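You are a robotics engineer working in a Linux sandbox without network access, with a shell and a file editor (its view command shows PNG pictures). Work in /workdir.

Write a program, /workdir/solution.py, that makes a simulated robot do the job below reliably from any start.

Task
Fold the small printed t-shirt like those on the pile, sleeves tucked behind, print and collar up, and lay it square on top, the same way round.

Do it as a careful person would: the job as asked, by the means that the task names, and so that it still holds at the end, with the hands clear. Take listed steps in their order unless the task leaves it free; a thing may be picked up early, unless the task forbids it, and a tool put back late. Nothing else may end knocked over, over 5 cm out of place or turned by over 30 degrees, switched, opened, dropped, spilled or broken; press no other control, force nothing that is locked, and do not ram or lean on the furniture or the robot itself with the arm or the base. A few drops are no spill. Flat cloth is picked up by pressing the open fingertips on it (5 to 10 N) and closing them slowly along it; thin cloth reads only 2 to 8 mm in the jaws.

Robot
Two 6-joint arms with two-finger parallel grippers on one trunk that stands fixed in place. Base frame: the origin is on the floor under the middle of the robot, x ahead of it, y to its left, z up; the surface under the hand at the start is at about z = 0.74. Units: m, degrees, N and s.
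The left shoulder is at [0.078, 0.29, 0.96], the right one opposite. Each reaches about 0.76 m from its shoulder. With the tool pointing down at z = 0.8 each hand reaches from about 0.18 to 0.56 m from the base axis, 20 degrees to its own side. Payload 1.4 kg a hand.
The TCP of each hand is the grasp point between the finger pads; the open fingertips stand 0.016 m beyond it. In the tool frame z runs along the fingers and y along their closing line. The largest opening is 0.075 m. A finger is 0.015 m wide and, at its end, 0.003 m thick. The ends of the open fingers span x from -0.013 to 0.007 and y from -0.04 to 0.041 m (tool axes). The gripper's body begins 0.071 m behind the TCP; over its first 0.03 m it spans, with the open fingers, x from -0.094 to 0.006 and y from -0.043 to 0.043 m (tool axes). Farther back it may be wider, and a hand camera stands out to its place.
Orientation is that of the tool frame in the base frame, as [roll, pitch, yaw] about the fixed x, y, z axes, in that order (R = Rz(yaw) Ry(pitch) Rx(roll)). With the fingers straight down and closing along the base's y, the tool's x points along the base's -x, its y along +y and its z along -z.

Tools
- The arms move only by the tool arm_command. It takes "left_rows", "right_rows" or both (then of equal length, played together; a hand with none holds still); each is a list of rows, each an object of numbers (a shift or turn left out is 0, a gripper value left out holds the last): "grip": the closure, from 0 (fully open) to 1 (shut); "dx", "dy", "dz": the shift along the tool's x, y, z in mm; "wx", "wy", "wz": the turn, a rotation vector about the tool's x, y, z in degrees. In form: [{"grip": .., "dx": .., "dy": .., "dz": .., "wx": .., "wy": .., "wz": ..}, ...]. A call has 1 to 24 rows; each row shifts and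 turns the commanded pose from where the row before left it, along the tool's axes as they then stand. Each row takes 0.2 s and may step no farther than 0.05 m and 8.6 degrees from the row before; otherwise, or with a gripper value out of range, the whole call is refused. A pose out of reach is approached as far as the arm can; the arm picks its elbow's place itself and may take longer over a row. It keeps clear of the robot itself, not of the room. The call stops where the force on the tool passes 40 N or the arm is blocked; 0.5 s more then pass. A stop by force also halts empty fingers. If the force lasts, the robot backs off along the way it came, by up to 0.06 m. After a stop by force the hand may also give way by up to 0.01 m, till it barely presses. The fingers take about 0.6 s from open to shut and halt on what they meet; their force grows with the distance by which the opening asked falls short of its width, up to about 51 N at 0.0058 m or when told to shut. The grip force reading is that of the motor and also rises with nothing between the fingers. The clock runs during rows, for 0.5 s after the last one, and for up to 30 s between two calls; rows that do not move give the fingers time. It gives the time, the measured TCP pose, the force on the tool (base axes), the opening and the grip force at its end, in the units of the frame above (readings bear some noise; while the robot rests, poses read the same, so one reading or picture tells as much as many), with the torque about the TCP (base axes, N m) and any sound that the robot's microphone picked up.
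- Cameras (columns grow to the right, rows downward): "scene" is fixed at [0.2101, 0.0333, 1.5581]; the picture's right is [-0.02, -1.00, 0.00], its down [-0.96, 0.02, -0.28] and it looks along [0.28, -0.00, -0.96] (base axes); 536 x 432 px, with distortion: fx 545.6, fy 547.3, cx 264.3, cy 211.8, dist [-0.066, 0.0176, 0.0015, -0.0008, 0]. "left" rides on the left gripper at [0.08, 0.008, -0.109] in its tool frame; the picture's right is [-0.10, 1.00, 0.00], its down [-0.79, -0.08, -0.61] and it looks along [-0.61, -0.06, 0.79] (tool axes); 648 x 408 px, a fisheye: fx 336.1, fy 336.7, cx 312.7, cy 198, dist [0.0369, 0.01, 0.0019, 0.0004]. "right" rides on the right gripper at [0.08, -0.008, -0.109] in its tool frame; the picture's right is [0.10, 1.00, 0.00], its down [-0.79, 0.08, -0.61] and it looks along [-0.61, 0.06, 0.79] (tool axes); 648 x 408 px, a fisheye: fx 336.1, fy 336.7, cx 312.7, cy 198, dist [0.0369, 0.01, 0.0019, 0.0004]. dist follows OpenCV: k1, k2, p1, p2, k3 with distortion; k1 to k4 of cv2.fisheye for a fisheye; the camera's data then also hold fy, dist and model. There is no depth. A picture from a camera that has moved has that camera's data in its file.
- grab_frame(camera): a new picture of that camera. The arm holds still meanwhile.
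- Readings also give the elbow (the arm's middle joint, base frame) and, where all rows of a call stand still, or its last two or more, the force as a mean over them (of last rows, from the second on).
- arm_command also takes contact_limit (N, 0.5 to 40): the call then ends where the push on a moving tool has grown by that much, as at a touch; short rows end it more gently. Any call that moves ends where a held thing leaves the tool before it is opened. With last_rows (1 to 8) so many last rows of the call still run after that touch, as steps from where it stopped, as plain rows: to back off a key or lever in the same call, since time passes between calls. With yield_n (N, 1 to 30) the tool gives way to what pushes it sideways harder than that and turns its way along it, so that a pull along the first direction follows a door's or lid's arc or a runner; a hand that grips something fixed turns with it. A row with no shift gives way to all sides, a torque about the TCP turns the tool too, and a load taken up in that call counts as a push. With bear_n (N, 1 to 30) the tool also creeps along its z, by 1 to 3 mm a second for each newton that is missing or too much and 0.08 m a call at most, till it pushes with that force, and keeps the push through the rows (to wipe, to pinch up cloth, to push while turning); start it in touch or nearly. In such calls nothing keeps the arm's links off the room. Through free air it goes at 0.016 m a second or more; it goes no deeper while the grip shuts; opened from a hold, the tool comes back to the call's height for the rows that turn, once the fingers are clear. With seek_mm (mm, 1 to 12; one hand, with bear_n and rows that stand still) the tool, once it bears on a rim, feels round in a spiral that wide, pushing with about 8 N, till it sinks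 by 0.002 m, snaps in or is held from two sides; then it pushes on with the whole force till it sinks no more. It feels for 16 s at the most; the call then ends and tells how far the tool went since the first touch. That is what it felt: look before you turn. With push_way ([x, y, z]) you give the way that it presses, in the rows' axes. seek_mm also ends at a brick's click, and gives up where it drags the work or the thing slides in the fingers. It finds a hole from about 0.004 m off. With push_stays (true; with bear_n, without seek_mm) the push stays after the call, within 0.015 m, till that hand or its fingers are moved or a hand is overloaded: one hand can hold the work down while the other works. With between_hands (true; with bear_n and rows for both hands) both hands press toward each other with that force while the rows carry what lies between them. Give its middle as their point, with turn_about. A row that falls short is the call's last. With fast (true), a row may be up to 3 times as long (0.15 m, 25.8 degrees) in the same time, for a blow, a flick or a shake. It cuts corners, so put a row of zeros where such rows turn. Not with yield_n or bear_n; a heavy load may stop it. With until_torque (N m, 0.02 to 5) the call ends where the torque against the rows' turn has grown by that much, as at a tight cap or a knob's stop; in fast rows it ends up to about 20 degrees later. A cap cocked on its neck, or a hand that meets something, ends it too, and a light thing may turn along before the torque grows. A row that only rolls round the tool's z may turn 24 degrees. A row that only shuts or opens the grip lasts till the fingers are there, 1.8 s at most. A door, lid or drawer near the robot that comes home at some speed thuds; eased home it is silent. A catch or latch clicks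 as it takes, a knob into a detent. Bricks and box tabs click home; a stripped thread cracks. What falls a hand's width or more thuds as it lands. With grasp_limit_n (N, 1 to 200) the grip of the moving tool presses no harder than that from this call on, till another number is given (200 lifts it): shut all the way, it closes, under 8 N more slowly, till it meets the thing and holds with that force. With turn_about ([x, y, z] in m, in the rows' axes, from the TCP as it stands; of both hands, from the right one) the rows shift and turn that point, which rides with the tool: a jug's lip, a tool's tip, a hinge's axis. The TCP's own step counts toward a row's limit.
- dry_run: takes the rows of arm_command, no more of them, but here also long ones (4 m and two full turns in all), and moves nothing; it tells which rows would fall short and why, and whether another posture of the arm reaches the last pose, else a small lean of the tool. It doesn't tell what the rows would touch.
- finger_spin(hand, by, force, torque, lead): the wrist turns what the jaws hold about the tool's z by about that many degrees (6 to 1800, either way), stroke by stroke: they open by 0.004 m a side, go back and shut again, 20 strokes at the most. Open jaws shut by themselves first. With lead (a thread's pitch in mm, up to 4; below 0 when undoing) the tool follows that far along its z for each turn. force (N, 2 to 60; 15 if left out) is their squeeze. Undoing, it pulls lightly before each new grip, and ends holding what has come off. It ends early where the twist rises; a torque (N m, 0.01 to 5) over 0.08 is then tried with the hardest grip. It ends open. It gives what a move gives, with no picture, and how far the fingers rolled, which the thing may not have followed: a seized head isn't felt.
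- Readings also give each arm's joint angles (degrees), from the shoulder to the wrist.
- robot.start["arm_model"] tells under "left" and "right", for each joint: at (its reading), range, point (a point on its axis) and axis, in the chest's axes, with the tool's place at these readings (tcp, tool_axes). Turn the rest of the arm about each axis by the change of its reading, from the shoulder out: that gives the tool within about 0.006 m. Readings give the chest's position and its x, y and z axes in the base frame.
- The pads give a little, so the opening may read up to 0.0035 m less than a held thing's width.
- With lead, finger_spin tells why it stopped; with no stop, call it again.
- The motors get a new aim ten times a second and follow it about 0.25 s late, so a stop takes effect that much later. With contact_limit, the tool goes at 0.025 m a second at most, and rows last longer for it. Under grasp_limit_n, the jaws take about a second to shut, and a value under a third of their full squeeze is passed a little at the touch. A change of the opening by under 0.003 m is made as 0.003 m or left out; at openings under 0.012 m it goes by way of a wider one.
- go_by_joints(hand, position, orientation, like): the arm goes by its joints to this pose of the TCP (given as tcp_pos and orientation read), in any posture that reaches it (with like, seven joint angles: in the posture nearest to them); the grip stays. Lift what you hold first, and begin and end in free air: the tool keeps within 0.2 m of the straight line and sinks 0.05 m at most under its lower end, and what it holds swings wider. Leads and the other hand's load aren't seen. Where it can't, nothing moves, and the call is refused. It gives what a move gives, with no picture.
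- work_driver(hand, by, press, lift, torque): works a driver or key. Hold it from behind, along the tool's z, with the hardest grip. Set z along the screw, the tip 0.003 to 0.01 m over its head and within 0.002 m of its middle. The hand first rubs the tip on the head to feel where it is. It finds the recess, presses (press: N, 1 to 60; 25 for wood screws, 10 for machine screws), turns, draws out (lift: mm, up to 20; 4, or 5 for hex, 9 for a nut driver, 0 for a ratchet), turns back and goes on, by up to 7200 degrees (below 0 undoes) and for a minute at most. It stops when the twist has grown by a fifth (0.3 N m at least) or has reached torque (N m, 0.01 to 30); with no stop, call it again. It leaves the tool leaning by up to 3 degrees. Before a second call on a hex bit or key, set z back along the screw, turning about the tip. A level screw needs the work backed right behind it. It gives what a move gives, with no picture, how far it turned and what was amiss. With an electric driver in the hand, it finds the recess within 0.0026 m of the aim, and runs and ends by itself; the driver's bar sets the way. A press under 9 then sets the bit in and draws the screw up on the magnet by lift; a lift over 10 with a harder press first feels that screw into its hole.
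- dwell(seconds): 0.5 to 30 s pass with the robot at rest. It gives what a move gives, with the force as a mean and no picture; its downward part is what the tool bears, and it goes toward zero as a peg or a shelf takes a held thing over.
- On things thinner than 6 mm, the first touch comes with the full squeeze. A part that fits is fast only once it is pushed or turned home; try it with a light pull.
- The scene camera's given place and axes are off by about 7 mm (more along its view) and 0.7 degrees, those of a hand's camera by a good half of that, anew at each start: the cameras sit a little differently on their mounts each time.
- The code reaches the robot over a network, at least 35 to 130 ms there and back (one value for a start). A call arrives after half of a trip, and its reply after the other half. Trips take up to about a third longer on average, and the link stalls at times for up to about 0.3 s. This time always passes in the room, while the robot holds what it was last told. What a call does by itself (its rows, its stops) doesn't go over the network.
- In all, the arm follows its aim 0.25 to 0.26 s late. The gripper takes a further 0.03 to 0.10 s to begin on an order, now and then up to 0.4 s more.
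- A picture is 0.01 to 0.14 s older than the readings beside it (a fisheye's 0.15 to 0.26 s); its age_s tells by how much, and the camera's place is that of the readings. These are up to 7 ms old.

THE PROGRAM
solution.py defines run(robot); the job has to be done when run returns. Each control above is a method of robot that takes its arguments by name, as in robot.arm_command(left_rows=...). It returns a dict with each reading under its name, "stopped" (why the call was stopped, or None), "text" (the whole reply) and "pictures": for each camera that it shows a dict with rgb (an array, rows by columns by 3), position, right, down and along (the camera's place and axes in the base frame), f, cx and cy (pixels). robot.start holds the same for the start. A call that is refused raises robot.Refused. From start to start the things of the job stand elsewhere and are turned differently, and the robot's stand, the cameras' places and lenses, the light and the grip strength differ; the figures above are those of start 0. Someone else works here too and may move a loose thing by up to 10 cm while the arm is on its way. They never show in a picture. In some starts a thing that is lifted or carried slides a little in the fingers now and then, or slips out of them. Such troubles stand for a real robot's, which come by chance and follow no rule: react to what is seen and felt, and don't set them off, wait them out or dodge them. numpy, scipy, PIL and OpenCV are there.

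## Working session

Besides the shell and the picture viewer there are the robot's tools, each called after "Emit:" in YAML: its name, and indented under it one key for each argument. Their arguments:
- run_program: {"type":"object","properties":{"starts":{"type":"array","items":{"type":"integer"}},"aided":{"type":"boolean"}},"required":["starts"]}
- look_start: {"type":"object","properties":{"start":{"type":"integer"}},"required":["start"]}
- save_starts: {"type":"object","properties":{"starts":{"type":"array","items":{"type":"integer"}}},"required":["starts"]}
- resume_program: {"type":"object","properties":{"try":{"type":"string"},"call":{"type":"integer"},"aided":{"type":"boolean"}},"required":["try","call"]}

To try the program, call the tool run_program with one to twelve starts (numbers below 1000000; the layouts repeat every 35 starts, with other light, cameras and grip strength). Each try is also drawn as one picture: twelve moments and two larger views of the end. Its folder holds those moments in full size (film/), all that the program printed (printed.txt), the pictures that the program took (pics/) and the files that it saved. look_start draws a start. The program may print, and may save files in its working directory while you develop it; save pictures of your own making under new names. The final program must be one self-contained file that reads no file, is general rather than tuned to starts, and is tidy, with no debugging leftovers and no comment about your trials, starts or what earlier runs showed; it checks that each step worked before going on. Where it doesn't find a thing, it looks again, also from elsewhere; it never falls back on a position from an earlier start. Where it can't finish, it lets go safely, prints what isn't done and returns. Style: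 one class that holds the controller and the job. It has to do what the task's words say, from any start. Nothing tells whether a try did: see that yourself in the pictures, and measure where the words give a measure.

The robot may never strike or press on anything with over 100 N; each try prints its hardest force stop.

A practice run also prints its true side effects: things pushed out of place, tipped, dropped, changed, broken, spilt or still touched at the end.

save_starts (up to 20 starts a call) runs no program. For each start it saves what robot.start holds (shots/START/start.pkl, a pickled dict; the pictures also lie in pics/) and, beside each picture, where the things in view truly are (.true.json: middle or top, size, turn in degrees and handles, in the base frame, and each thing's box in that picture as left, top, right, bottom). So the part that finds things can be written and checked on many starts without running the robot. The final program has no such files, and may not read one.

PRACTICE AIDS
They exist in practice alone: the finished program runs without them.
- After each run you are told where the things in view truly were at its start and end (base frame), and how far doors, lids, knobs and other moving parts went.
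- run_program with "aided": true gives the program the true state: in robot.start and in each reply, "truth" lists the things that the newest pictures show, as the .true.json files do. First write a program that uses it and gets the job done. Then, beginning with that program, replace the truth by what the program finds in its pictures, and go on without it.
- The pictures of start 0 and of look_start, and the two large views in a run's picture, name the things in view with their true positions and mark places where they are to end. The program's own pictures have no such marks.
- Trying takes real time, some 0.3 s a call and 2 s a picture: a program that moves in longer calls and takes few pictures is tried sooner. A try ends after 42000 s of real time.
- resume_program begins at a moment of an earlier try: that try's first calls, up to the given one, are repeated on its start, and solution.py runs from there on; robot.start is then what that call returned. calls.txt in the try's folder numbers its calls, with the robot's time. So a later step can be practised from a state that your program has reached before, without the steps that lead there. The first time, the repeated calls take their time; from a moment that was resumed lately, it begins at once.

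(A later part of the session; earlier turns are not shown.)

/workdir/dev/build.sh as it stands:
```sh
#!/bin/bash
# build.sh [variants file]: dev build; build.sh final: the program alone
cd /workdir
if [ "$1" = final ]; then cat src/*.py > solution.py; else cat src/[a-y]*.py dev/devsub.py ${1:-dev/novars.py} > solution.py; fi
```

```bash
cd /workdir; cat src/c_eyes.py src/d_job.py src/z_run.py; cat dev/devsub.py
```

```text
    # ---- The cameras ----

    def look(self, camera):
        picture = dict(self.robot.grab_frame(camera=camera)['pictures'][camera], name=camera)
        picture.update({key: np.array(picture[key], float) for key in ('position', 'right', 'down', 'along')})
        picture['smooth'] = cv2.GaussianBlur(picture['rgb'].astype('f4'), (0, 0), 0.9)
        if camera in SIDE:
            picture.update(joints=self.joints(camera), play=PLAY * self.slack[camera])
        return picture

    def look_at(self, hand, target, yaw, tilt, distance):
        """A picture of the target from that hand, as near this yaw and tilt as it gets, with its camera so far off."""
        axes, back = tool(yaw, tilt), distance * SIGHT + LENS - TIP
        for _ in range(4):
            axes = spin(0.5 * unspin(self.nearest_axes(hand, target - axes @ back, axes) @ axes.T)) @ axes
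        pose = {hand: (target - axes @ back, axes), 'opening': OPEN}
        self.move(pose, pose)
        return self.look(hand)

    def corrected(self, picture, errors=None):
        """The picture with its camera's place and axes put right by the estimated errors."""
        errors = self.errors if errors is None else errors
        if picture['name'] in SIDE:
            hand, mount = picture['name'], errors[ERRORS[picture['name']]][9:]
            read_tip, read_axes, _ = self.chain(hand, picture['joints'])
            tip, axes, _ = self.true_chain(hand, picture['joints'] - picture['play'] + errors[JITTER], errors)
            position = tip + axes @ (read_axes.T @ (picture['position'] - read_tip) + mount[:3])
            turn = axes @ spin(mount[3:]) @ read_axes.T
        else:
            position, turn = picture['position'] + errors[SCENE][:3], spin(errors[SCENE][3:])
        return dict(picture, position=position, **{axis: turn @ picture[axis] for axis in ('right', 'down', 'along')})

    def expect(self, frame, height, spread):
        """Makes a new thing the one that is looked at, with the spread of its x, y, heading and height."""
        self.errors[THING] = np.r_[frame, height]
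        self.doubt[THING], self.doubt[:, THING] = 0, 0
        self.doubt[THING, THING] = np.diag(spread) ** 2

    def align(self, picture, half, thick=False):
        """Refines the thing's frame and the errors by its outline in the picture; tells whether that fitted.

        Of a thick thing only the edges count whose sides face away from the camera.
        """
        def laid(errors):
            frame, height = errors[THING][:3], errors[THING][3]
            return np.c_[place(frame, *outline.T), np.full(len(outline), height)]

        def offsets(errors):
            return ((project(self.corrected(picture, errors), laid(errors)) * across).sum(1) - edges)[found]

        outline, normals = edge_points(half)
        doubt = self.doubt.copy()
        doubt[JITTER], doubt[:, JITTER] = 0, 0
        doubt[JITTER, JITTER] = np.eye(6) * np.radians(0.25) ** 2
        prior, before = np.linalg.inv(doubt), self.errors.copy()
        before[JITTER] = 0
        errors = before.copy()
        own = np.r_[THING, JITTER, ERRORS[picture['name']]] if picture['name'] in SIDE else np.r_[THING, SCENE]
        for reach in (45, 35, 25, 15, 8, 5, 4):
            view, points = self.corrected(picture, errors), laid(errors)
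            outward = np.c_[place(np.r_[0, 0, errors[THING][2]], *normals.T), np.zeros(len(points))]
            found, across, edges = find_edges(view, points, outward, reach)
            shown = np.isfinite(sample(view, project(view, points)[None])[0, :, 0])
            if thick:
                shown &= ((points - view['position']) * outward).sum(1) > 0.05
            found &= shown
            if found.sum() < 20:
                return False
            scale, slopes = max(0.8, reach / 6), np.zeros((found.sum(), len(errors)))
            misses = offsets(errors)
            for k in own:
                slopes[:, k] = (offsets(errors + 1e-5 * np.eye(len(errors))[k]) - misses) / 1e-5
            for _ in range(3):
                weights = 1 / (1 + (misses / scale) ** 2) / (3 * scale) ** 2
                information = prior + slopes.T @ (slopes * weights[:, None])
                errors -= np.linalg.solve(information, slopes.T @ (weights * misses) + prior @ (errors - before))
                misses = offsets(errors)
        if (np.abs(misses) < 2).sum() < 0.6 * shown.sum():
            return False
        errors[JITTER] = 0
        self.errors, self.doubt = errors, np.linalg.inv(information)
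        return True

    def flat_fit(self, picture):
        """How well the flat shirt's outline fits round one of the picture's prints, and in which frame."""
        outline, normals = edge_points(FLAT_HALF)
        view, best = self.corrected(picture), (0.0, None)
        for mark, level in find_prints(top_view(view, TABLE)):
            for turn in range(-30, 31, 2):
                frame = shifted(mark + [0, 0, turn], -PRINT_U)
                rims = np.array([place(frame, *(outline + out * normals).T) for out in (-0.018, 0.018)])
                light = sample(view, project(view, np.dstack([rims, np.full(rims.shape[:2], TABLE)]))).max(-1)
                score = np.mean((light[0] < 1.5 * level) & (light[1] > 1.5 * level))
                best = max(best, (score, frame), key=lambda pair: pair[0])
        return best

    def even_view(self, picture, height, point):
        """The picture as seen from above, with the table round that point brought to an even grey."""
        view = top_view(self.corrected(picture), height)
        around = view[(np.linalg.norm(GRID - point, axis=-1) < 0.3) & np.isfinite(view[..., 0])]
        return view * GREY / np.percentile(around, 85, axis=0) if len(around) else view

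    def cloth_near(self, frame):
        """The points (x, y) that the shirt covers which lies about in this frame, and how far up (u) it shows.

        What the scene camera doesn't show of its lower half, a hand looks at.
        """
        u, v = np.moveaxis(local(frame, GRID), -1, 0)
        core = (np.abs(u - 0.2) < 0.2) & (np.abs(v) < 0.1)
        allowed = (GRID[..., 0] > TABLE_EDGE) & (beyond_edges(self.pile, GRID) > 0.015)
        view, picture = np.nan, self.look('scene')
        for _ in range(5):
            view = np.where(np.isnan(view), self.even_view(picture, TABLE + 0.006, place(frame, 0.22)), view)
            cloth = dark_cloth(view, core, allowed)
            hidden = ndimage.binary_dilation(cloth, iterations=2) & np.isnan(view[..., 0])
            missing = GRID[hidden & (u < 0.23) if cloth.any() else core]
            if len(missing) < 20:
                return GRID[cloth], u[hidden & (u > 0.23) & (np.abs(v) < 0.11)].min(initial=NECK_U)
            target = missing[np.linalg.norm(missing - missing[-1], axis=1) < 0.2].mean(0)
            hand = 'left' if target[1] > 0 else 'right'
            bearing = heading_of(target - self.arms[hand]['points'][0, :2])
            picture = self.look_at(hand, np.r_[target + 0.05 * way(bearing), TABLE], bearing, 0, 0.34)
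            self.move(self.aside(hand))
        raise Trouble("the shirt doesn't show where it was laid")

    def along_edges(self, frame, middle):
        """The shirt's frame by its hem and the line that `middle` makes of its right and left edges (v).

        Also gives its points (x, y) and its widths.
        """
        points, length = self.cloth_near(frame)
        for _ in range(2):
            u, v = local(frame, points).T
            columns = [u[np.abs(v - across) < 0.005] for across in np.arange(-0.05, 0.051, 0.01)]
            hem = np.median([column.min() for column in columns if len(column)] or [u.min()])
            stations = np.arange(hem + 0.05, min(length - 0.01, hem + 0.39), 0.02)
            rows = [v[np.abs(u - station) < 0.01] for station in stations]
            if len(rows) < 4 or not all(map(len, rows)):
                raise Trouble('the shirt is bunched up')
            slope, offset = np.polyfit(stations - hem, [middle(row.min(), row.max()) for row in rows], 1)
            frame, length = shifted(frame, hem, offset, heading_of([1, slope])), length - hem
        return frame, points, np.array([np.ptp(row) for row in rows])

    # ---- Finding things ----

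    def aside(self, *hands):
        """The point of a path at which these hands, or both, are open and out of the scene camera's view."""
        poses = {hand: ([0.3, 0.42 * SIDE[hand], 1.0], tool(10 * SIDE[hand])) for hand in hands or SIDE}
        return dict(poses, opening=OPEN)

    def survey(self):
        """Pictures of the table, first from above and then from the hands at one place after another."""
        yield self.look('scene')
        for hand in ('right', 'left'):
            for x, y in ((0.38, 0.38), (0.46, 0.25), (0.4, 0.53), (0.46, 0.05)):
                yield self.look_at(hand, np.array([x, y * SIDE[hand], TABLE]), 30 * SIDE[hand], -5, 0.37)
            self.move(self.aside(hand))

    def find_shirt(self):
        """The frame of the flat shirt."""
        for picture in self.survey():
            score, frame = self.flat_fit(picture)
            if score > 0.6:
                self.expect(frame, TABLE, [0.03, 0.03, 5, 0.001])
                if self.align(picture, FLAT_HALF):
                    if picture['name'] in SIDE:
                        self.move(self.aside())
                    return self.errors[THING][:3].copy()
        raise Trouble('no flat shirt was found')

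    def calibrate(self, shirt):
        """Measures the errors of arms and cameras against the flat shirt's outline. Gives its frame anew."""
        for hand, side in SIDE.items():
            fitted = 0
            for u, v, yaw, tilt, distance in ((0.2, 0.04, -20, -10, 0.36), (0.3, 0, 30, 22, 0.34),
                                              (0.36, 0, -10, 32, 0.34), (0.2, 0.02, -55, 8, 0.32),
                                              (0.25, -0.04, -90, 30, 0.33), (0.2, 0.08, -95, -15, 0.34),
                                              (0.12, 0.08, -30, -22, 0.3)):
                target = np.r_[place(shirt, u, v * side), TABLE]
                fitted += self.align(self.look_at(hand, target, yaw * side, tilt, distance), FLAT_HALF)
            self.move(self.aside(hand))
            if fitted < 3:
                raise Trouble(f"the {hand} hand's camera doesn't make out the shirt")
        return self.errors[THING][:3].copy()

    def views_of(self, pile, top):
        """Pictures from over the pile, by the hand on its side."""
        hand = 'left' if pile[1] > 0 else 'right'
        for yaw, v in ((70, 0.01), (20, 0), (-60, -0.01)):
            yield self.look_at(hand, np.r_[place(pile, 0, v * SIDE[hand]), top], yaw * SIDE[hand], -20, 0.28)
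        self.move(self.aside())

    def measure_pile(self, pile, top):
        """Measures the frame and height of the pile's top shirt, which is about there. Tells whether it showed."""
        fitted = 0
        for picture in self.views_of(pile, top):
            found = nearest_print(top_view(self.corrected(picture), top), pile)
            if found and not fitted:
                self.expect(found[0], top - FOLDED_THICKNESS / 2, [0.02, 0.02, 10, 0.015])
            if found or fitted:
                fitted += self.align(picture, FOLDED_HALF, thick=True)
        if fitted:
            self.pile, self.top = self.errors[THING][:3].copy(), self.errors[THING][3] + FOLDED_THICKNESS / 2
        return fitted > 0

    def find_pile(self, shirt):
        """Measures the pile where it last was, or else looks for a print other than that of the shirt."""
        if self.pile is not None and self.measure_pile(self.pile, self.top):
            return
        top = TABLE + 3 * FOLDED_THICKNESS
        for picture in self.survey():
            for mark, _ in find_prints(top_view(self.corrected(picture), top)):
                if np.linalg.norm(mark[:2] - place(shirt, PRINT_U)) > 0.15 and self.measure_pile(np.r_[mark[:2], 0], top):
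                    return
        raise Trouble('no pile was found')

    def find_tucked(self, shirt, side):
        """The frame of the shirt that is tucked under on that side, by that fold and the hem's other corner."""
        shirt, points, widths = self.along_edges(shirt, lambda *edges: edges[side > 0] - side * (FOLD_LINES[0] - 0.002))
        if abs(np.median(widths[:8]) - HALF_WIDTH - FOLD_LINES[0]) > 0.05:
            raise Trouble("the shirt's first side isn't tucked under")
        outward = local(shirt, points) @ [-1, -side]
        corner = points[outward > outward.max() - 0.006].mean(0) + place(np.r_[0, 0, shirt[2]], -0.002, -0.002 * side)
        heading = heading_of(place(shirt, PRINT_U) - corner) - side * heading_of([PRINT_U, HALF_WIDTH])
        if abs(heading - shirt[2]) > 12:
            raise Trouble("the shirt's open side doesn't lie flat")
        return shifted(np.r_[place(shirt, PRINT_U), heading], -PRINT_U)

    def find_strip(self, shirt):
        """The frame of the strip that the shirt is with both sides tucked under."""
        shirt, _, widths = self.along_edges(shirt, lambda right, left: (right + left) / 2)
        self.widths = widths
        if abs(np.median(widths) - sum(FOLD_LINES)) > 0.045:
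            raise Trouble("the shirt's second side isn't tucked under")
        return shirt

    def look_at_top(self):
        """The frame of the print on top of the pile, and the points (x, y) of the cloth round it."""
        height = self.top + FOLDED_THICKNESS
        views = [self.even_view(picture, height, self.pile[:2]) for picture in self.views_of(self.pile, height)]
        found = nearest_print(functools.reduce(lambda view, more: np.where(np.isnan(view), more, view), views), self.pile)
        if not found:
            raise Trouble('no print shows on top of the pile')
        core = beyond_edges(self.pile, GRID) < -0.01
        self.mark = found[0]
        return found[0], GRID[dark_cloth(np.fmax.reduce(views), core, GRID[..., 0] > TABLE_EDGE + 0.04)]

    def inspect(self):
        """Looks at the shirt on the pile. Gives what is amiss with it."""
        mark, points = self.look_at_top()
        self.seen = np.r_[local(self.pile, mark), mark[2] - self.pile[2], beyond_edges(self.pile, points).max(initial=0)]
        faults = {'lies off the middle of the pile': np.abs(local(self.pile, mark)).max() > 0.025,
                  "isn't square with the pile": abs(mark[2] - self.pile[2]) > 15,
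                  "reaches out over the pile's edge": (beyond_edges(self.pile, points) > 0.025).sum() > 20}
        return [fault for fault, present in faults.items() if present]

    # ---- Handling cloth ----

    def reaching(self, hand, point, heading):
        """Tool axes for pressing on that point with the jaws across the heading, tilted as far as the reach needs."""
        tilt = np.interp(self.distance(hand, point), [0.44, 0.57, 0.65], [0, 30, 40])
        bearing = heading_of(point - self.arms[hand]['points'][0, :2])
< truncated lines 263-268 >
...**more)

    def raised(self, height, **more):
        return dict({hand: (tip + height * UP, axes) for hand, (tip, axes) in self.goal.items()}, **more)

    def press_on(self, spots, opening, force):
        """Sets the open fingertips down on these spots."""
        self.move(self.above(spots, 0.06, opening=opening), self.above(spots, 0.02, step=0.02),
                  self.above(spots, 0, step=0.008), self.above(spots, 0, press=force, rows=3))

    def holds(self, hand):
        return 0.001 < self.reading[hand + '_opening'] < 0.015

    def pinch(self, spots):
        """Pinches up the cloth on these spots, trying again where the jaws stay empty."""
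        self.spots.update(spots)
        for force in (7, 9, 10):
            self.press_on(spots, 0.048, force)
            self.set_jaws(spots, 0, grasp_limit_n=45)
            spots = {hand: spot for hand, spot in spots.items() if not self.holds(hand)}
            if not spots:
                return
            self.set_jaws(spots, 0.02)
        raise Trouble('the jaws found no cloth')

    def carry(self, *path):
        self.move(*path)
        if not all(map(self.holds, SIDE)):
            raise Trouble('the cloth slipped from the jaws')

    def release(self):
        self.spots = {}
        self.set_jaws(SIDE, 0.022)
        self.move(self.raised(0.08), self.aside())

    def put_back(self):
        """Lays what the hands still hold down where they pinched it, and clears them."""
        try:
            if self.spots:
                self.move(self.above(self.spots, max(self.goal[hand][0][2] for hand in self.spots) - TABLE, step=0.03),
                          self.above(self.spots, 0.02, step=0.02))
        finally:
            self.release()

    def pull_closer(self, shirt, by):
        """Slides the flat shirt by its hem toward the robot."""
        def spots(u, v):
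            return {hand: (place(shirt, u, v * side), tool(shirt[2], -15)) for hand, side in SIDE.items()}

        self.move(self.above(spots(0.03, 0.12), 0.14))
        self.press_on(spots(0.03, 0.1), OPEN, 4)
        self.move(self.above(spots(0.03 - by, 0.1), 0, press=4, step=0.01), self.above(spots(0.03 - by, 0.1), 0, rows=2))
        self.move(self.raised(0.1, step=0.03), self.aside())

    def tuck(self, shirt, end, side, far, line, lift, beyond):
        """Lifts the shirt by that side's fold line and lays it in the end frame with the side underneath.

        The far hand takes the shoulder, the other one the hem.
        """
        def hanging(frame, out, height, roll, step):
            point = {'step': step}
            for hand, u in along.items():
                tip = place(frame, u + (0.004 if hand == far else -0.004), side * (line + out))
                lean = -side * inward * roll
                if hand == near:
                    crowding = inward * (tip[1] - 0.003 * frame[2])
                    lean = max(lean, np.interp(crowding, [-0.14, -0.04, 0.07], [-35, 0, 38]))
                turned = spin(UP * np.radians(frame[2] - shirt[2])) @ spots[hand][1]
                point[hand] = (np.r_[tip, TABLE + height], leaned(turned, frame[2] + 90 * inward, lean))
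            return point

        near, inward = OTHER[far], SIDE[far]
        along = {near: max(HEM_U, HEM_X - 0.015 - place(shirt, 0, side * line)[0]), far: SHOULDER_U}
        while self.distance(far, place(shirt, along[far], side * line)) > PINCH_REACH + 0.01:
            along[far] -= 0.005
            if along[far] < PRINT_U:
                raise Trouble("the shirt's shoulder is out of reach")
        hem, shoulder = (place(shirt, u, side * line) for u in along.values())
        spots = {near: (hem, tool(shirt[2], np.interp(hem[0], [0.22, 0.29], [-22, 0]))),
                 far: (shoulder, self.reaching(far, shoulder, shirt[2]))}
        over = {hand: (np.r_[point + 0.07 * SIDE[hand] * way(shirt[2] + 90), 0.88], axes)
                for hand, (point, axes) in spots.items()}
        lean = np.interp(hem[1] * inward, [-0.05, 0.08], [0, 38])
        if lean > 8:
            # The near hand pinches first and leans out of the other arm's way.
            self.move({near: over[near]})
            self.pinch({near: spots[near]})
            self.move({near: (np.r_[hem, TABLE + 0.01], leaned(spots[near][1], shirt[2] + 90 * inward, lean)),
                       far: over[far]})
            self.pinch({far: spots[far]})
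        else:
            self.move(over)
            self.pinch(spots)
        back = lift - 0.03
        self.carry(hanging(shirt, -0.025, 0.06, 6, 0.03), hanging((shirt + end) / 2, -0.6 * back, 0.9 * lift, 14, 0.035),
                   hanging(end, -back, lift, 20, 0.035), hanging(end, -back, lift, 20, 0.035))
        self.carry(hanging(end, 0.01 - back, lift - 0.025, 20, 0.02), hanging(end, -0.045, 0.075, 20, 0.022),
                   hanging(end, beyond - 0.012, 0.03, 20, 0.02), hanging(end, beyond, 0.018, 20, 0.02))
        self.release()

    def lay_on(self, strip):
        """Lifts the strip by its middle, so that it hangs in two halves, and lays it on the pile."""
        def spots(frame, u, out=0.0, roll=0, hands=SIDE):
            return {hand: (place(frame, u + lead[hand], (spread[hand] + out) * SIDE[hand]),
                           tool(frame[2] - 90 * SIDE[hand], tilts[hand] + roll)) for hand in hands}

        def held(frame, u, height, step, roll=FOLD_ROLL, **more):
            return self.above(spots(frame, u, 0.003, roll), height, step=step, **more)

        tilts = dict(zip(('left', 'right') if self.pile[1] > 0 else ('right', 'left'), FOLD_TILTS))
        spread, lead, thin = dict.fromkeys(SIDE, FOLD_PINCH), dict.fromkeys(SIDE, 0.0), list(SIDE)
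        fold, level, edge = NECK_U - UPPER_LENGTH, self.top - TABLE, FOLDED_LENGTH / 2
        self.move(self.above(spots(strip, fold, 0.04), 0.15))
        for out in (0, 0.012, -0.008, 0.02):
            if out:
                self.set_jaws(thin, 0.022)
            spread.update(dict.fromkeys(thin, FOLD_PINCH + out))
            self.pinch(spots(strip, fold, hands=thin))
            thin = [hand for hand in thin if self.reading[hand + '_opening'] < ALL_LAYERS]
            if not thin:
                break
        clear = level + UPPER_LENGTH + 0.04
        lift = held(strip, fold + 0.01, 0.12, 0.03, roll=0), held(strip, fold + 0.02, clear, 0.04)
        # A wrist that can't turn all the way with the shirt draws its corner back, and so is led ahead.
        for hand, (point, axes) in spots(self.pile, -edge, roll=FOLD_ROLL).items():
            short = unspin(axes @ self.nearest_axes(hand, np.r_[point, self.top + 0.025], axes).T)[2]
            lead[hand] = -0.016 * short * SIDE[hand]
        self.carry(*lift, held(self.pile, edge + 0.01, clear, 0.035),
                   held(self.pile, edge + 0.01, clear - 0.005, 0.035, rows=2))
        self.carry(held(self.pile, edge + 0.01, level + UPPER_LENGTH, 0.02),
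                   held(self.pile, 0.04 - edge, level + 0.035, 0.025), held(self.pile, 0.02 - edge, level + 0.025, 0.02))
        self.release()

    def slide_pile(self, by):
        """Pushes the pile sideways along the table, toward its left if `by` is positive."""
        def at(v, z, **more):
            return dict({hand: (np.r_[place(self.pile, -0.005, v - toward * FOLDED_WIDTH / 2), z], axes)}, **more)

        hand, toward = 'left' if self.pile[1] > 0 else 'right', np.sign(by)
        tilt, gap = (-12, 0.04) if toward == SIDE[hand] else (0, 0.02)
        axes, low, high = tool(self.pile[2] - 90 * toward, tilt), TABLE + 0.009, self.top + 0.13
        self.move(at(-toward * gap, high, opening=OPEN), at(-toward * gap, self.top + 0.04, step=0.03),
                  at(-toward * gap, low, step=0.015))
        self.move(at(by, low, step=0.008), at(by, low), at(by - toward * 0.012, low, step=0.01),
                  at(by - toward * 0.02, high, step=0.03))
        self.pile = shifted(self.pile, 0, by)

    def slide_needed(self):
        """How far to its left the pile has to be slid for the other side's hand to carry as far as its far edge."""
        hand = 'right' if self.pile[1] > 0 else 'left'
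        for by in np.arange(0, 0.25, 0.005):
            if self.distance(hand, place(self.pile, FOLDED_LENGTH / 2 + 0.01, (FOLD_PINCH + by) * SIDE[hand])) < CARRY_REACH:
                return by * SIDE[hand] if by > 0.012 else 0.0
        raise Trouble('the pile is out of reach')

    # ---- The job ----

    def get_ready(self):
        self.move(self.aside())
        self.find_pile(self.calibrate(self.find_shirt()))

    def tuck_first_side(self):
        """Tucks one side of the flat shirt under. Gives its frame then, and the hand of that side."""
        shirt = self.find_shirt()
        far = 'right' if place(shirt, 0.05)[1] > -0.012 else 'left'
        side = SIDE[far]
        for _ in range(3):
            excess = self.distance(far, place(shirt, SHOULDER_U, side * FOLD_LINES[0])) - PINCH_REACH
            room = shirt[0] - HEM_X + 0.01
            if excess < 0.005 or room < 0.02:
                break
            self.pull_closer(shirt, min(1.15 * excess + 0.01, room))
            shirt = self.find_shirt()
        # The shirt is laid down turned toward the far hand's arm, which can then reach its other shoulder.
        end = np.array([HEM_X, side * max(-0.035, side * shirt[1] + 0.02), 20 * side])
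        if side * self.pile[1] > 0:
            for pile, room in ((self.pile, 0.06), (shifted(self.pile, 0, self.slide_needed()), 0.04)):
                gap = (side * local(end, place(pile, *whole(FOLDED_HALF).T))[:, 1]).min() - FOLD_LINES[0]
                end[1] -= side * max(0, room - gap)
        self.tuck(shirt, end, side, far, FOLD_LINES[0], LIFTS[0], 0.0)
        return self.find_tucked(end, side), far

    def tuck_second_side(self, shirt, far):
        """Tucks the other side under. Gives the frame of the strip that the shirt then is."""
        if self.repeating:
            shirt = self.find_tucked(shirt, SIDE[far])
        self.tuck(shirt, shirt, -SIDE[far], far, FOLD_LINES[1], LIFTS[1], 0.008)
        return self.find_strip(shirt)

    def fold_onto_pile(self, strip):
        """Folds the strip onto the pile, which is first brought within reach if need be."""
        self.find_pile(strip)
        for _ in range(2):
            if self.slide_needed():
                self.home = self.pile if self.home is None else self.home
                self.slide_pile(self.slide_needed())
                self.find_pile(strip)
        self.lay_on(self.find_strip(strip))

    def slide_pile_home(self):
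        """Slides the pile back to where it stood, and follows it by the print on its top."""
        for _ in range(3):
            if self.home is None or abs(local(self.pile, self.home)[1]) < 0.025:
                return
            by, was = local(self.pile, self.home)[1], self.pile
            before = self.mark
            self.slide_pile(by + 0.006 * np.sign(by))
            self.pile = np.r_[was[:2] + self.look_at_top()[0][:2] - before[:2], was[2]]
        raise Trouble("the pile doesn't slide back")

    def attempt(self, step, *arguments):
        """Does a step. If it goes wrong, lets go and does it once more."""
        try:
            self.repeating = False
            return step(*arguments)
        except Trouble:
            self.put_back()
            self.repeating = True
            return step(*arguments)

    def run(self):
        self.attempt(self.get_ready)
        shirt, far = self.attempt(self.tuck_first_side)
        strip = self.attempt(self.tuck_second_side, shirt, far)
        self.attempt(self.fold_onto_pile, strip)
        for fault in self.attempt(self.inspect):
            print('Not done well: the shirt', fault)
        self.attempt(self.slide_pile_home)


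def run(robot):
    ShirtFolder(robot).run()


import os,sys,time,json,traceback
NO=int(os.getcwd().split('start')[-1].split('_')[0])
def note(*a):
    with open('log.txt','a') as f: print(*[np.round(x,4).tolist() if isinstance(x,(np.ndarray,float)) else x for x in a],file=f)
def caller():
    f=sys._getframe(2); o=[]
    while f and f.f_code.co_name!='run':
        if f.f_code.co_name not in('move','set_jaws','send','look','wrapped','carry'): o.append(f.f_code.co_name)
        f=f.f_back
    return o[0] if o else 'run'
class Dev(ShirtFolder):
    t0=time.time()
    def send(s,rows,**k):
        try: super().send(rows,**k)
        finally: s.record(rows,k,caller())
    def record(s,rows,k,tag):
        R=s.reading
        if 'grasp_limit_n' in k: tag='close'
        o=f"{tag:10s} t={R['time']} r={time.time()-s.t0:.0f} n{len(rows)}"
        for h in SIDE:
            p=s.true_chain(h,s.joints(h))[0]
            o+=" | %.3f %.3f %.3f e(%d %d %d) Fz%.0f o%.1f"%(*p,*np.round((p-s.goal[h][0])*1000),R[h+'_force'][2],1000*R[h+'_opening'])
        extra=[l for l in R['text'].split('\n') if l and not l.startswith(('left_','right_','time','chest','left joints','right joints','stops so'))]
        if extra: o+='\n      ! '+' | '.join(extra).replace('out of reach, approached as far as the arm can','OOR')[:260]
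        note(o)
        with open('rec.jsonl','a') as f: print(json.dumps(dict(tag=tag,t=R['time'],**{h:dict(q=R[h+'_joint angles'],F=R[h+'_force'],g=s.goal[h][0].tolist()) for h in SIDE})),file=f)
    def put_back(s):
        note('SAY put_back',traceback.format_exc()[-200:].replace('\n',' ')); super().put_back()
    npic=0
    def look(s,camera):
        g=s.robot.grab_frame; out={}
        class Tap:
            def grab_frame(_,camera): out.update(g(camera=camera)); return out
        rob,s.robot=s.robot,Tap()
        try: p=super().look(camera)
        finally: s.robot=rob
        c=s.corrected(p); s.npic+=1; tag=caller()
        if tag=='look_at': tag=sys._getframe(2).f_code.co_name
        with open('views.jsonl','a') as f: print(json.dumps(dict(tag=tag,name=camera,sum=int(p['rgb'].sum()),raw={k:np.asarray(v).tolist() for k,v in p.items() if k not in('rgb','smooth')},errors=s.errors.tolist(),truth=[t for t in out.get('truth',[]) if t['name'].startswith(('small','folded'))],**{k:np.asarray(c[k]).tolist() for k in('position','right','down','along','f','fy','cx','cy','dist','model')})),file=f)
        return p
    def align(s,*a,**k):
        r=super().align(*a,**k); note('   align',r,s.errors[THING]); return r
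def logged(name):
    f=getattr(Dev,name)
    def wrapped(s,*a,**k):
        r=f(s,*a,**k); note(">>",name,*(r if isinstance(r,tuple) else [s.pile,s.top] if 'pile' in name else [r,np.round(s.widths[::3]*1000)] if 'strip' in name else [r,s.seen] if name=='inspect' else [r])); return r
    setattr(Dev,name,wrapped)
for n in [n for n in vars(ShirtFolder) if n.startswith(('find_','calibrate','measure_','inspect'))]: logged(n)
def run(robot):
    globals().update(VARS.get(NO,{})); note(VARS.get(NO,{}))
    try: globals().get('JOB',Dev.run)(Dev(robot))
    except Exception: note(traceback.format_exc()); print(traceback.format_exc()[-300:])
```

```bash
cd /workdir; dev/build.sh; python3 -c "import ast;ast.parse(open('solution.py').read())"; tail -5 solution.py; grep -n "VARS" solution.py | head; sed -n 118,128p src/d_job.py
```

```text
def run(robot):
    globals().update(VARS.get(NO,{})); note(VARS.get(NO,{}))
    try: globals().get('JOB',Dev.run)(Dev(robot))
    except Exception: note(traceback.format_exc()); print(traceback.format_exc()[-300:])
VARS={}
960:    globals().update(VARS.get(NO,{})); note(VARS.get(NO,{}))
963:VARS={}
        """Tool axes for pressing on that point with the jaws across the heading, tilted as far as the reach needs."""
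        tilt = np.interp(self.distance(hand, point), [0.44, 0.57, 0.65], [0, 30, 40])
        bearing = heading_of(point - self.arms[hand]['points'][0, :2])
        leeway = max(0, tilt - 20)
        return tool(heading + np.clip(bearing - heading, -leeway, leeway), tilt)

    def above(self, spots, height, **more):
        """The point of a path that is so high over these spots {hand: (place on the table, tool axes)}."""
        return dict({hand: (np.r_[point, TABLE + height], axes) for hand, (point, axes) in spots.items()}, **more)

    def raised(self, height, **more):
```

Emit:
run_program:
  starts: [0,8,19,13,21,9,10,11,15,20,22,23]
  aided: true

```text
start 0: the program ran to its end; ended at 208 s after 100 calls; force stops 0; side effects: none; picture: runs/018_start0/film.png
truly, at the start (base frame, m): small printed t-shirt middle [0.454, 0.096, 0.742], its own corners (two of the hem, then the upper outer ends) [[0.226, 0.268, 0.742], [0.219, -0.065, 0.742], [0.563, -0.159, 0.743], [0.574, 0.346, 0.743]], the middle of its top edge [0.657, 0.092, 0.742], 100% lying open; folded printed t-shirt middle [0.435, -0.326, 0.792], turned -99.0 degrees; folded printed t-shirt middle [0.438, -0.339, 0.771], turned -98.0 degrees; folded printed t-shirt middle [0.444, -0.335, 0.75], turned -101.0 degrees
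truly, at the end (base frame, m): small printed t-shirt middle [0.43, -0.322, 0.821], its own corners (two of the hem, then the upper outer ends) [[0.499, -0.311, 0.817], [0.522, -0.38, 0.812], [0.458, -0.308, 0.831], [0.492, -0.357, 0.832]], the middle of its top edge [0.531, -0.355, 0.814], 25% lying open; folded printed t-shirt middle [0.435, -0.326, 0.792], turned -100.0 degrees; folded printed t-shirt middle [0.438, -0.336, 0.771], turned -99.0 degrees; folded printed t-shirt middle [0.443, -0.337, 0.75], turned -99.0 degrees; banded t-shirt roll middle [0.472, -0.548, 0.76], turned -89.0 degrees
truly, parts that move: brown carton left bottom flap turns from 90 (shut) to 0 (open) degrees: 0 at the start, 0 to 0 on the way, 0 at the end; brown carton left wall turns from 90 (shut) to 0 (open) degrees: 2 at the start, 2 to 2 on the way, 2 at the end; brown carton front bottom flap turns from 90 (shut) to 0 (open) degrees: 0 at the start, 0 to 0 on the way, 0 at the end; brown carton left top flap turns from 90 (shut) to 0 (open) degrees: 0 at the start, 0 to 0 on the way, 0 at the end; brown carton front top flap turns from 90 (shut) to 0 (open) degrees: 0 at the start, 0 to 0 on the way, 0 at the end

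start 8: the program ran to its end; ended at 223 s after 107 calls; force stops 0; side effects: none; picture: runs/018_start8/film.png
truly, at the start (base frame, m): small printed t-shirt middle [0.445, -0.07, 0.742], its own corners (two of the hem, then the upper outer ends) [[0.204, 0.082, 0.742], [0.225, -0.25, 0.742], [0.575, -0.314, 0.743], [0.544, 0.189, 0.743]], the middle of its top edge [0.648, -0.057, 0.742], 100% lying open; folded printed t-shirt middle [0.438, -0.482, 0.792], turned -88.0 degrees; folded printed t-shirt middle [0.445, -0.487, 0.771], turned -87.0 degrees; folded printed t-shirt middle [0.448, -0.483, 0.75], turned -90.0 degrees
truly, at the end (base frame, m): small printed t-shirt middle [0.437, -0.488, 0.821], its own corners (two of the hem, then the upper outer ends) [[0.509, -0.479, 0.814], [0.525, -0.512, 0.819], [0.51, -0.478, 0.826], [0.468, -0.469, 0.84]], the middle of its top edge [0.541, -0.49, 0.804], 26% lying open; folded printed t-shirt middle [0.449, -0.484, 0.792], turned -87.0 degrees; folded printed t-shirt middle [0.455, -0.482, 0.771], turned -87.0 degrees; folded printed t-shirt middle [0.457, -0.479, 0.75], turned -86.0 degrees; banded t-shirt roll middle [0.422, -0.698, 0.76], turned -89.0 degrees
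truly, parts that move: brown carton left bottom flap turns from 90 (shut) to 0 (open) degrees: 0 at the start, 0 to 0 on the way, 0 at the end; brown carton left wall turns from 90 (shut) to 0 (open) degrees: 2 at the start, 2 to 2 on the way, 2 at the end; brown carton front bottom flap turns from 90 (shut) to 0 (open) degrees: 0 at the start, 0 to 0 on the way, 0 at the end; brown carton left top flap turns from 90 (shut) to 0 (open) degrees: 0 at the start, 0 to 0 on the way, 0 at the end; brown carton front top flap turns from 90 (shut) to 0 (open) degrees: 0 at the start, 0 to 0 on the way, 0 at the end

start 19: the program ran to its end; ended at 233 s after 108 calls; force stops 0; side effects: none; picture: runs/018_start19/film.png
truly, at the start (base frame, m): small printed t-shirt middle [0.522, -0.001, 0.742], its own corners (two of the hem, then the upper outer ends) [[0.3, 0.178, 0.742], [0.282, -0.155, 0.742], [0.623, -0.26, 0.743], [0.651, 0.244, 0.743]], the middle of its top edge [0.725, -0.013, 0.742], 100% lying open; folded printed t-shirt middle [0.371, -0.412, 0.792], turned -107.0 degrees; folded printed t-shirt middle [0.371, -0.423, 0.771], turned -106.0 degrees; folded printed t-shirt middle [0.378, -0.417, 0.75], turned -108.0 degrees
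truly, at the end (base frame, m): small printed t-shirt middle [0.366, -0.408, 0.822], its own corners (two of the hem, then the upper outer ends) [[0.443, -0.393, 0.812], [0.446, -0.46, 0.812], [0.399, -0.41, 0.832], [0.425, -0.426, 0.825]], the middle of its top edge [0.467, -0.434, 0.82], 24% lying open; folded printed t-shirt middle [0.382, -0.415, 0.792], turned -106.0 degrees; folded printed t-shirt middle [0.384, -0.42, 0.771], turned -106.0 degrees; folded printed t-shirt middle [0.387, -0.421, 0.75], turned -106.0 degrees; banded t-shirt roll middle [0.472, -0.648, 0.76], turned -89.0 degrees
truly, parts that move: brown carton left bottom flap turns from 90 (shut) to 0 (open) degrees: 0 at the start, 0 to 0 on the way, 0 at the end; brown carton front bottom flap turns from 90 (shut) to 0 (open) degrees: 0 at the start, 0 to 0 on the way, 0 at the end; brown carton left wall turns from 90 (shut) to 0 (open) degrees: 2 at the start, 2 to 2 on the way, 2 at the end; brown carton left top flap turns from 90 (shut) to 0 (open) degrees: 0 at the start, 0 to 0 on the way, 0 at the end

start 13: the program ran to its end; ended at 160 s after 82 calls; force stops 0; side effects: none; picture: runs/018_start13/film.png
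truly, at the start (base frame, m): small printed t-shirt middle [0.478, 0.087, 0.742], its own corners (two of the hem, then the upper outer ends) [[0.239, 0.243, 0.742], [0.254, -0.09, 0.742], [0.604, -0.16, 0.743], [0.581, 0.344, 0.743]], the middle of its top edge [0.681, 0.096, 0.742], 100% lying open; folded printed t-shirt middle [0.378, -0.337, 0.792], turned -80.0 degrees; folded printed t-shirt middle [0.384, -0.338, 0.771], turned -78.0 degrees; folded printed t-shirt middle [0.389, -0.331, 0.75], turned -81.0 degrees
truly, at the end (base frame, m): small printed t-shirt middle [0.365, -0.324, 0.817], its own corners (two of the hem, then the upper outer ends) [[0.452, -0.228, 0.81], [0.458, -0.36, 0.817], [0.375, -0.299, 0.807], [0.455, -0.322, 0.815]], the middle of its top edge [0.462, -0.316, 0.804], 27% lying open; folded printed t-shirt middle [0.378, -0.337, 0.792], turned -80.0 degrees; folded printed t-shirt middle [0.384, -0.338, 0.771], turned -78.0 degrees; folded printed t-shirt middle [0.389, -0.331, 0.75], turned -81.0 degrees; banded t-shirt roll middle [0.472, -0.548, 0.76], turned -89.0 degrees
truly, parts that move: brown carton left bottom flap turns from 90 (shut) to 0 (open) degrees: 0 at the start, 0 to 0 on the way, 0 at the end; brown carton front bottom flap turns from 90 (shut) to 0 (open) degrees: 0 at the start, 0 to 0 on the way, 0 at the end; brown carton left wall turns from 90 (shut) to 0 (open) degrees: 2 at the start, 2 to 2 on the way, 2 at the end

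start 21: the program ran to its end; ended at 165 s after 83 calls; force stops 0; side effects: none; picture: runs/018_start21/film.png
truly, at the start (base frame, m): small printed t-shirt middle [0.477, -0.022, 0.742], its own corners (two of the hem, then the upper outer ends) [[0.268, 0.172, 0.742], [0.227, -0.158, 0.742], [0.558, -0.285, 0.743], [0.622, 0.214, 0.743]], the middle of its top edge [0.678, -0.047, 0.742], 100% lying open; folded printed t-shirt middle [0.297, -0.36, 0.792], turned -88.0 degrees; folded printed t-shirt middle [0.304, -0.365, 0.771], turned -87.0 degrees; folded printed t-shirt middle [0.307, -0.361, 0.75], turned -90.0 degrees
truly, at the end (base frame, m): small printed t-shirt middle [0.283, -0.354, 0.818], its own corners (two of the hem, then the upper outer ends) [[0.359, -0.305, 0.812], [0.396, -0.407, 0.811], [0.301, -0.337, 0.816], [0.347, -0.364, 0.827]], the middle of its top edge [0.389, -0.367, 0.816], 26% lying open; folded printed t-shirt middle [0.297, -0.36, 0.792], turned -88.0 degrees; folded printed t-shirt middle [0.303, -0.365, 0.771], turned -87.0 degrees; folded printed t-shirt middle [0.307, -0.361, 0.75], turned -90.0 degrees; banded t-shirt roll middle [0.422, -0.648, 0.76], turned -89.0 degrees

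start 9: the program ran to its end; ended at 151 s after 79 calls; force stops 0; side effects: none; picture: runs/018_start9/film.png
truly, at the start (base frame, m): small printed t-shirt middle [0.441, 0.107, 0.742], its own corners (two of the hem, then the upper outer ends) [[0.22, 0.287, 0.742], [0.2, -0.046, 0.742], [0.541, -0.152, 0.743], [0.571, 0.352, 0.743]], the middle of its top edge [0.644, 0.095, 0.742], 100% lying open; folded printed t-shirt middle [0.306, -0.301, 0.792], turned -87.0 degrees; folded printed t-shirt middle [0.313, -0.304, 0.771], turned -85.0 degrees; folded printed t-shirt middle [0.318, -0.3, 0.75], turned -88.0 degrees
truly, at the end (base frame, m): small printed t-shirt middle [0.291, -0.296, 0.819], its own corners (two of the hem, then the upper outer ends) [[0.37, -0.27, 0.812], [0.398, -0.327, 0.809], [0.325, -0.282, 0.812], [0.351, -0.314, 0.825]], the middle of its top edge [0.395, -0.291, 0.804], 25% lying open; folded printed t-shirt middle [0.306, -0.301, 0.792], turned -87.0 degrees; folded printed t-shirt middle [0.313, -0.304, 0.771], turned -85.0 degrees; folded printed t-shirt middle [0.318, -0.3, 0.75], turned -88.0 degrees; banded t-shirt roll middle [0.422, -0.548, 0.76], turned -89.0 degrees; brown carton left bottom flap middle [0.43, -0.73, 0.748], turned to 0.0 degrees (shut 90.0, open 0.0)
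truly, parts that move: brown carton left bottom flap turns from 90 (shut) to 0 (open) degrees: 0 at the start, 0 to 0 on the way, 0 at the end; brown carton front bottom flap turns from 90 (shut) to 0 (open) degrees: 0 at the start, 0 to 0 on the way, 0 at the end

start 10: the program ran to its end; ended at 228 s after 109 calls; force stops 0; side effects: none; picture: runs/018_start10/film.png
truly, at the start (base frame, m): small printed t-shirt middle [0.488, -0.069, 0.742], its own corners (two of the hem, then the upper outer ends) [[0.28, 0.127, 0.742], [0.237, -0.204, 0.742], [0.569, -0.334, 0.743], [0.634, 0.166, 0.743]], the middle of its top edge [0.689, -0.095, 0.742], 100% lying open; folded printed t-shirt middle [0.35, -0.481, 0.792], turned -94.0 degrees; folded printed t-shirt middle [0.354, -0.49, 0.771], turned -93.0 degrees; folded printed t-shirt middle [0.359, -0.487, 0.75], turned -96.0 degrees
truly, at the end (base frame, m): small printed t-shirt middle [0.349, -0.484, 0.819], its own corners (two of the hem, then the upper outer ends) [[0.435, -0.461, 0.812], [0.431, -0.54, 0.823], [0.422, -0.5, 0.828], [0.398, -0.497, 0.824]], the middle of its top edge [0.452, -0.482, 0.805], 27% lying open; folded printed t-shirt middle [0.352, -0.484, 0.792], turned -95.0 degrees; folded printed t-shirt middle [0.356, -0.489, 0.771], turned -94.0 degrees; folded printed t-shirt middle [0.359, -0.489, 0.75], turned -95.0 degrees; banded t-shirt roll middle [0.472, -0.698, 0.76], turned -89.0 degrees
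truly, parts that move: brown carton left bottom flap turns from 90 (shut) to 0 (open) degrees: 0 at the start, 0 to 0 on the way, 0 at the end; brown carton front bottom flap turns from 90 (shut) to 0 (open) degrees: 0 at the start, 0 to 0 on the way, 0 at the end; brown carton left wall turns from 90 (shut) to 0 (open) degrees: 2 at the start, 2 to 2 on the way, 2 at the end; brown carton left top flap turns from 90 (shut) to 0 (open) degrees: 0 at the start, 0 to 0 on the way, 0 at the end; brown carton front top flap turns from 90 (shut) to 0 (open) degrees: 0 at the start, 0 to 0 on the way, 0 at the end

start 11: the program ran to its end; ended at 210 s after 104 calls; force stops 0; side effects: none; picture: runs/018_start11/film.png
truly, at the start (base frame, m): small printed t-shirt middle [0.451, -0.037, 0.742], its own corners (two of the hem, then the upper outer ends) [[0.232, 0.145, 0.742], [0.209, -0.187, 0.742], [0.548, -0.297, 0.743], [0.583, 0.206, 0.743]], the middle of its top edge [0.653, -0.052, 0.742], 100% lying open; folded printed t-shirt middle [0.34, -0.43, 0.792], turned -92.0 degrees; folded printed t-shirt middle [0.343, -0.438, 0.771], turned -91.0 degrees; folded printed t-shirt middle [0.349, -0.434, 0.75], turned -94.0 degrees
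truly, at the end (base frame, m): small printed t-shirt middle [0.327, -0.424, 0.82], its own corners (two of the hem, then the upper outer ends) [[0.378, -0.354, 0.814], [0.412, -0.471, 0.825], [0.373, -0.419, 0.829], [0.362, -0.409, 0.816]], the middle of its top edge [0.426, -0.442, 0.804], 26% lying open; folded printed t-shirt middle [0.342, -0.429, 0.792], turned -93.0 degrees; folded printed t-shirt middle [0.346, -0.435, 0.771], turned -91.0 degrees; folded printed t-shirt middle [0.35, -0.436, 0.75], turned -92.0 degrees; banded t-shirt roll middle [0.422, -0.648, 0.76], turned -89.0 degrees
truly, parts that move: brown carton left bottom flap turns from 90 (shut) to 0 (open) degrees: 0 at the start, 0 to 0 on the way, 0 at the end; brown carton front bottom flap turns from 90 (shut) to 0 (open) degrees: 0 at the start, 0 to 0 on the way, 0 at the end; brown carton left wall turns from 90 (shut) to 0 (open) degrees: 2 at the start, 2 to 2 on the way, 2 at the end; brown carton left top flap turns from 90 (shut) to 0 (open) degrees: 0 at the start, 0 to 0 on the way, 0 at the end; brown carton front top flap turns from 90 (shut) to 0 (open) degrees: 0 at the start, 0 to 0 on the way, 0 at the end

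start 15: the program ran to its end; ended at 174 s after 82 calls; force stops 0; side effects: none; picture: runs/018_start15/film.png
truly, at the start (base frame, m): small printed t-shirt middle [0.479, 0.006, 0.742], its own corners (two of the hem, then the upper outer ends) [[0.255, 0.182, 0.742], [0.241, -0.151, 0.742], [0.583, -0.251, 0.743], [0.604, 0.253, 0.743]], the middle of its top edge [0.682, -0.002, 0.742], 100% lying open; folded printed t-shirt middle [0.308, -0.38, 0.792], turned -95.0 degrees; folded printed t-shirt middle [0.311, -0.391, 0.771], turned -94.0 degrees; folded printed t-shirt middle [0.317, -0.387, 0.75], turned -97.0 degrees
truly, at the end (base frame, m): small printed t-shirt middle [0.293, -0.375, 0.819], its own corners (two of the hem, then the upper outer ends) [[0.375, -0.328, 0.806], [0.384, -0.427, 0.814], [0.329, -0.379, 0.813], [0.357, -0.402, 0.827]], the middle of its top edge [0.394, -0.39, 0.804], 25% lying open; folded printed t-shirt middle [0.308, -0.38, 0.792], turned -95.0 degrees; folded printed t-shirt middle [0.311, -0.391, 0.771], turned -94.0 degrees; folded printed t-shirt middle [0.317, -0.387, 0.75], turned -97.0 degrees; banded t-shirt roll middle [0.422, -0.598, 0.76], turned -89.0 degrees
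truly, parts that move: brown carton left bottom flap turns from 90 (shut) to 0 (open) degrees: 0 at the start, 0 to 0 on the way, 0 at the end; brown carton front bottom flap turns from 90 (shut) to 0 (open) degrees: 0 at the start, 0 to 0 on the way, 0 at the end

start 20: the program ran to its end; ended at 229 s after 112 calls; force stops 0; side effects: none; picture: runs/018_start20/film.png
truly, at the start (base frame, m): small printed t-shirt middle [0.506, -0.032, 0.742], its own corners (two of the hem, then the upper outer ends) [[0.286, 0.149, 0.742], [0.264, -0.183, 0.742], [0.604, -0.292, 0.743], [0.637, 0.212, 0.743]], the middle of its top edge [0.709, -0.046, 0.742], 100% lying open; folded printed t-shirt middle [0.437, -0.429, 0.792], turned -94.0 degrees; folded printed t-shirt middle [0.44, -0.438, 0.771], turned -93.0 degrees; folded printed t-shirt middle [0.446, -0.434, 0.75], turned -95.0 degrees
truly, at the end (base frame, m): small printed t-shirt middle [0.427, -0.433, 0.819], its own corners (two of the hem, then the upper outer ends) [[0.52, -0.408, 0.81], [0.522, -0.475, 0.808], [0.491, -0.42, 0.821], [0.457, -0.424, 0.824]], the middle of its top edge [0.528, -0.435, 0.804], 27% lying open; folded printed t-shirt middle [0.433, -0.436, 0.792], turned -97.0 degrees; folded printed t-shirt middle [0.437, -0.44, 0.771], turned -96.0 degrees; folded printed t-shirt middle [0.442, -0.437, 0.75], turned -94.0 degrees; banded t-shirt roll middle [0.472, -0.648, 0.76], turned -89.0 degrees
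truly, parts that move: brown carton left bottom flap turns from 90 (shut) to 0 (open) degrees: 0 at the start, 0 to 0 on the way, 0 at the end; brown carton left wall turns from 90 (shut) to 0 (open) degrees: 2 at the start, 2 to 2 on the way, 2 at the end; brown carton front bottom flap turns from 90 (shut) to 0 (open) degrees: 0 at the start, 0 to 0 on the way, 0 at the end; brown carton left top flap turns from 90 (shut) to 0 (open) degrees: 0 at the start, 0 to 0 on the way, 0 at the end; brown carton front top flap turns from 90 (shut) to 0 (open) degrees: 0 at the start, 0 to 0 on the way, 0 at the end

start 22: the program ran to its end; ended at 122 s after 67 calls; force stops 0; side effects: kids tee is still touched; picture: runs/018_start22/film.png
truly, at the start (base frame, m): small printed t-shirt middle [0.535, 0.067, 0.742], its own corners (two of the hem, then the upper outer ends) [[0.305, 0.235, 0.742], [0.302, -0.098, 0.742], [0.648, -0.186, 0.743], [0.652, 0.318, 0.743]], the middle of its top edge [0.738, 0.066, 0.742], 100% lying open; folded printed t-shirt middle [0.472, -0.33, 0.792], turned -94.0 degrees; folded printed t-shirt middle [0.475, -0.339, 0.771], turned -93.0 degrees; folded printed t-shirt middle [0.48, -0.336, 0.75], turned -96.0 degrees
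truly, at the end (base frame, m): small printed t-shirt middle [0.453, 0.017, 0.746], its own corners (two of the hem, then the upper outer ends) [[0.27, 0.195, 0.742], [0.22, 0.024, 0.742], [0.544, -0.003, 0.741], [0.631, 0.164, 0.744]], the middle of its top edge [0.629, -0.083, 0.742], 69% lying open; folded printed t-shirt middle [0.48, -0.336, 0.75], turned -96.0 degrees; folded printed t-shirt middle [0.472, -0.33, 0.792], turned -94.0 degrees; folded printed t-shirt middle [0.475, -0.339, 0.771], turned -93.0 degrees
truly, parts that move: brown carton left bottom flap turns from 90 (shut) to 0 (open) degrees: 0 at the start, 0 to 0 on the way, 0 at the end
ile "solution.py", line 924, in send
    try: super().send(rows,**k)
         ~~~~~~~~~~~~^^^^^^^^^^
  File "solution.py", line 386, in send
    raise Trouble(self.reading['stopped'])
<run_path>.Trouble: stopped in row 11 (right hand): the arm was blocked; the commanded pose is now the measured one

start 23: the program ran to its end; ended at 207 s after 102 calls; force stops 0; side effects: none; picture: runs/018_start23/film.png
truly, at the start (base frame, m): small printed t-shirt middle [0.451, -0.035, 0.742], its own corners (two of the hem, then the upper outer ends) [[0.23, 0.145, 0.742], [0.21, -0.187, 0.742], [0.55, -0.294, 0.743], [0.581, 0.209, 0.743]], the middle of its top edge [0.654, -0.048, 0.742], 100% lying open; folded printed t-shirt middle [0.327, -0.398, 0.792], turned -98.0 degrees; folded printed t-shirt middle [0.33, -0.41, 0.771], turned -97.0 degrees; folded printed t-shirt middle [0.336, -0.407, 0.75], turned -99.0 degrees
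truly, at the end (base frame, m): small printed t-shirt middle [0.325, -0.392, 0.819], its own corners (two of the hem, then the upper outer ends) [[0.418, -0.341, 0.808], [0.406, -0.446, 0.812], [0.383, -0.39, 0.829], [0.373, -0.373, 0.813]], the middle of its top edge [0.43, -0.405, 0.804], 28% lying open; folded printed t-shirt middle [0.334, -0.396, 0.792], turned -100.0 degrees; folded printed t-shirt middle [0.337, -0.408, 0.771], turned -99.0 degrees; folded printed t-shirt middle [0.341, -0.409, 0.75], turned -99.0 degrees; banded t-shirt roll middle [0.422, -0.648, 0.76], turned -89.0 degrees
truly, parts that move: brown carton left bottom flap turns from 90 (shut) to 0 (open) degrees: 0 at the start, 0 to 0 on the way, 0 at the end; brown carton front bottom flap turns from 90 (shut) to 0 (open) degrees: 0 at the start, 0 to 0 on the way, 0 at the end; brown carton left wall turns from 90 (shut) to 0 (open) degrees: 2 at the start, 2 to 2 on the way, 2 at the end; brown carton left top flap turns from 90 (shut) to 0 (open) degrees: 0 at the start, 0 to 0 on the way, 0 at the end
```

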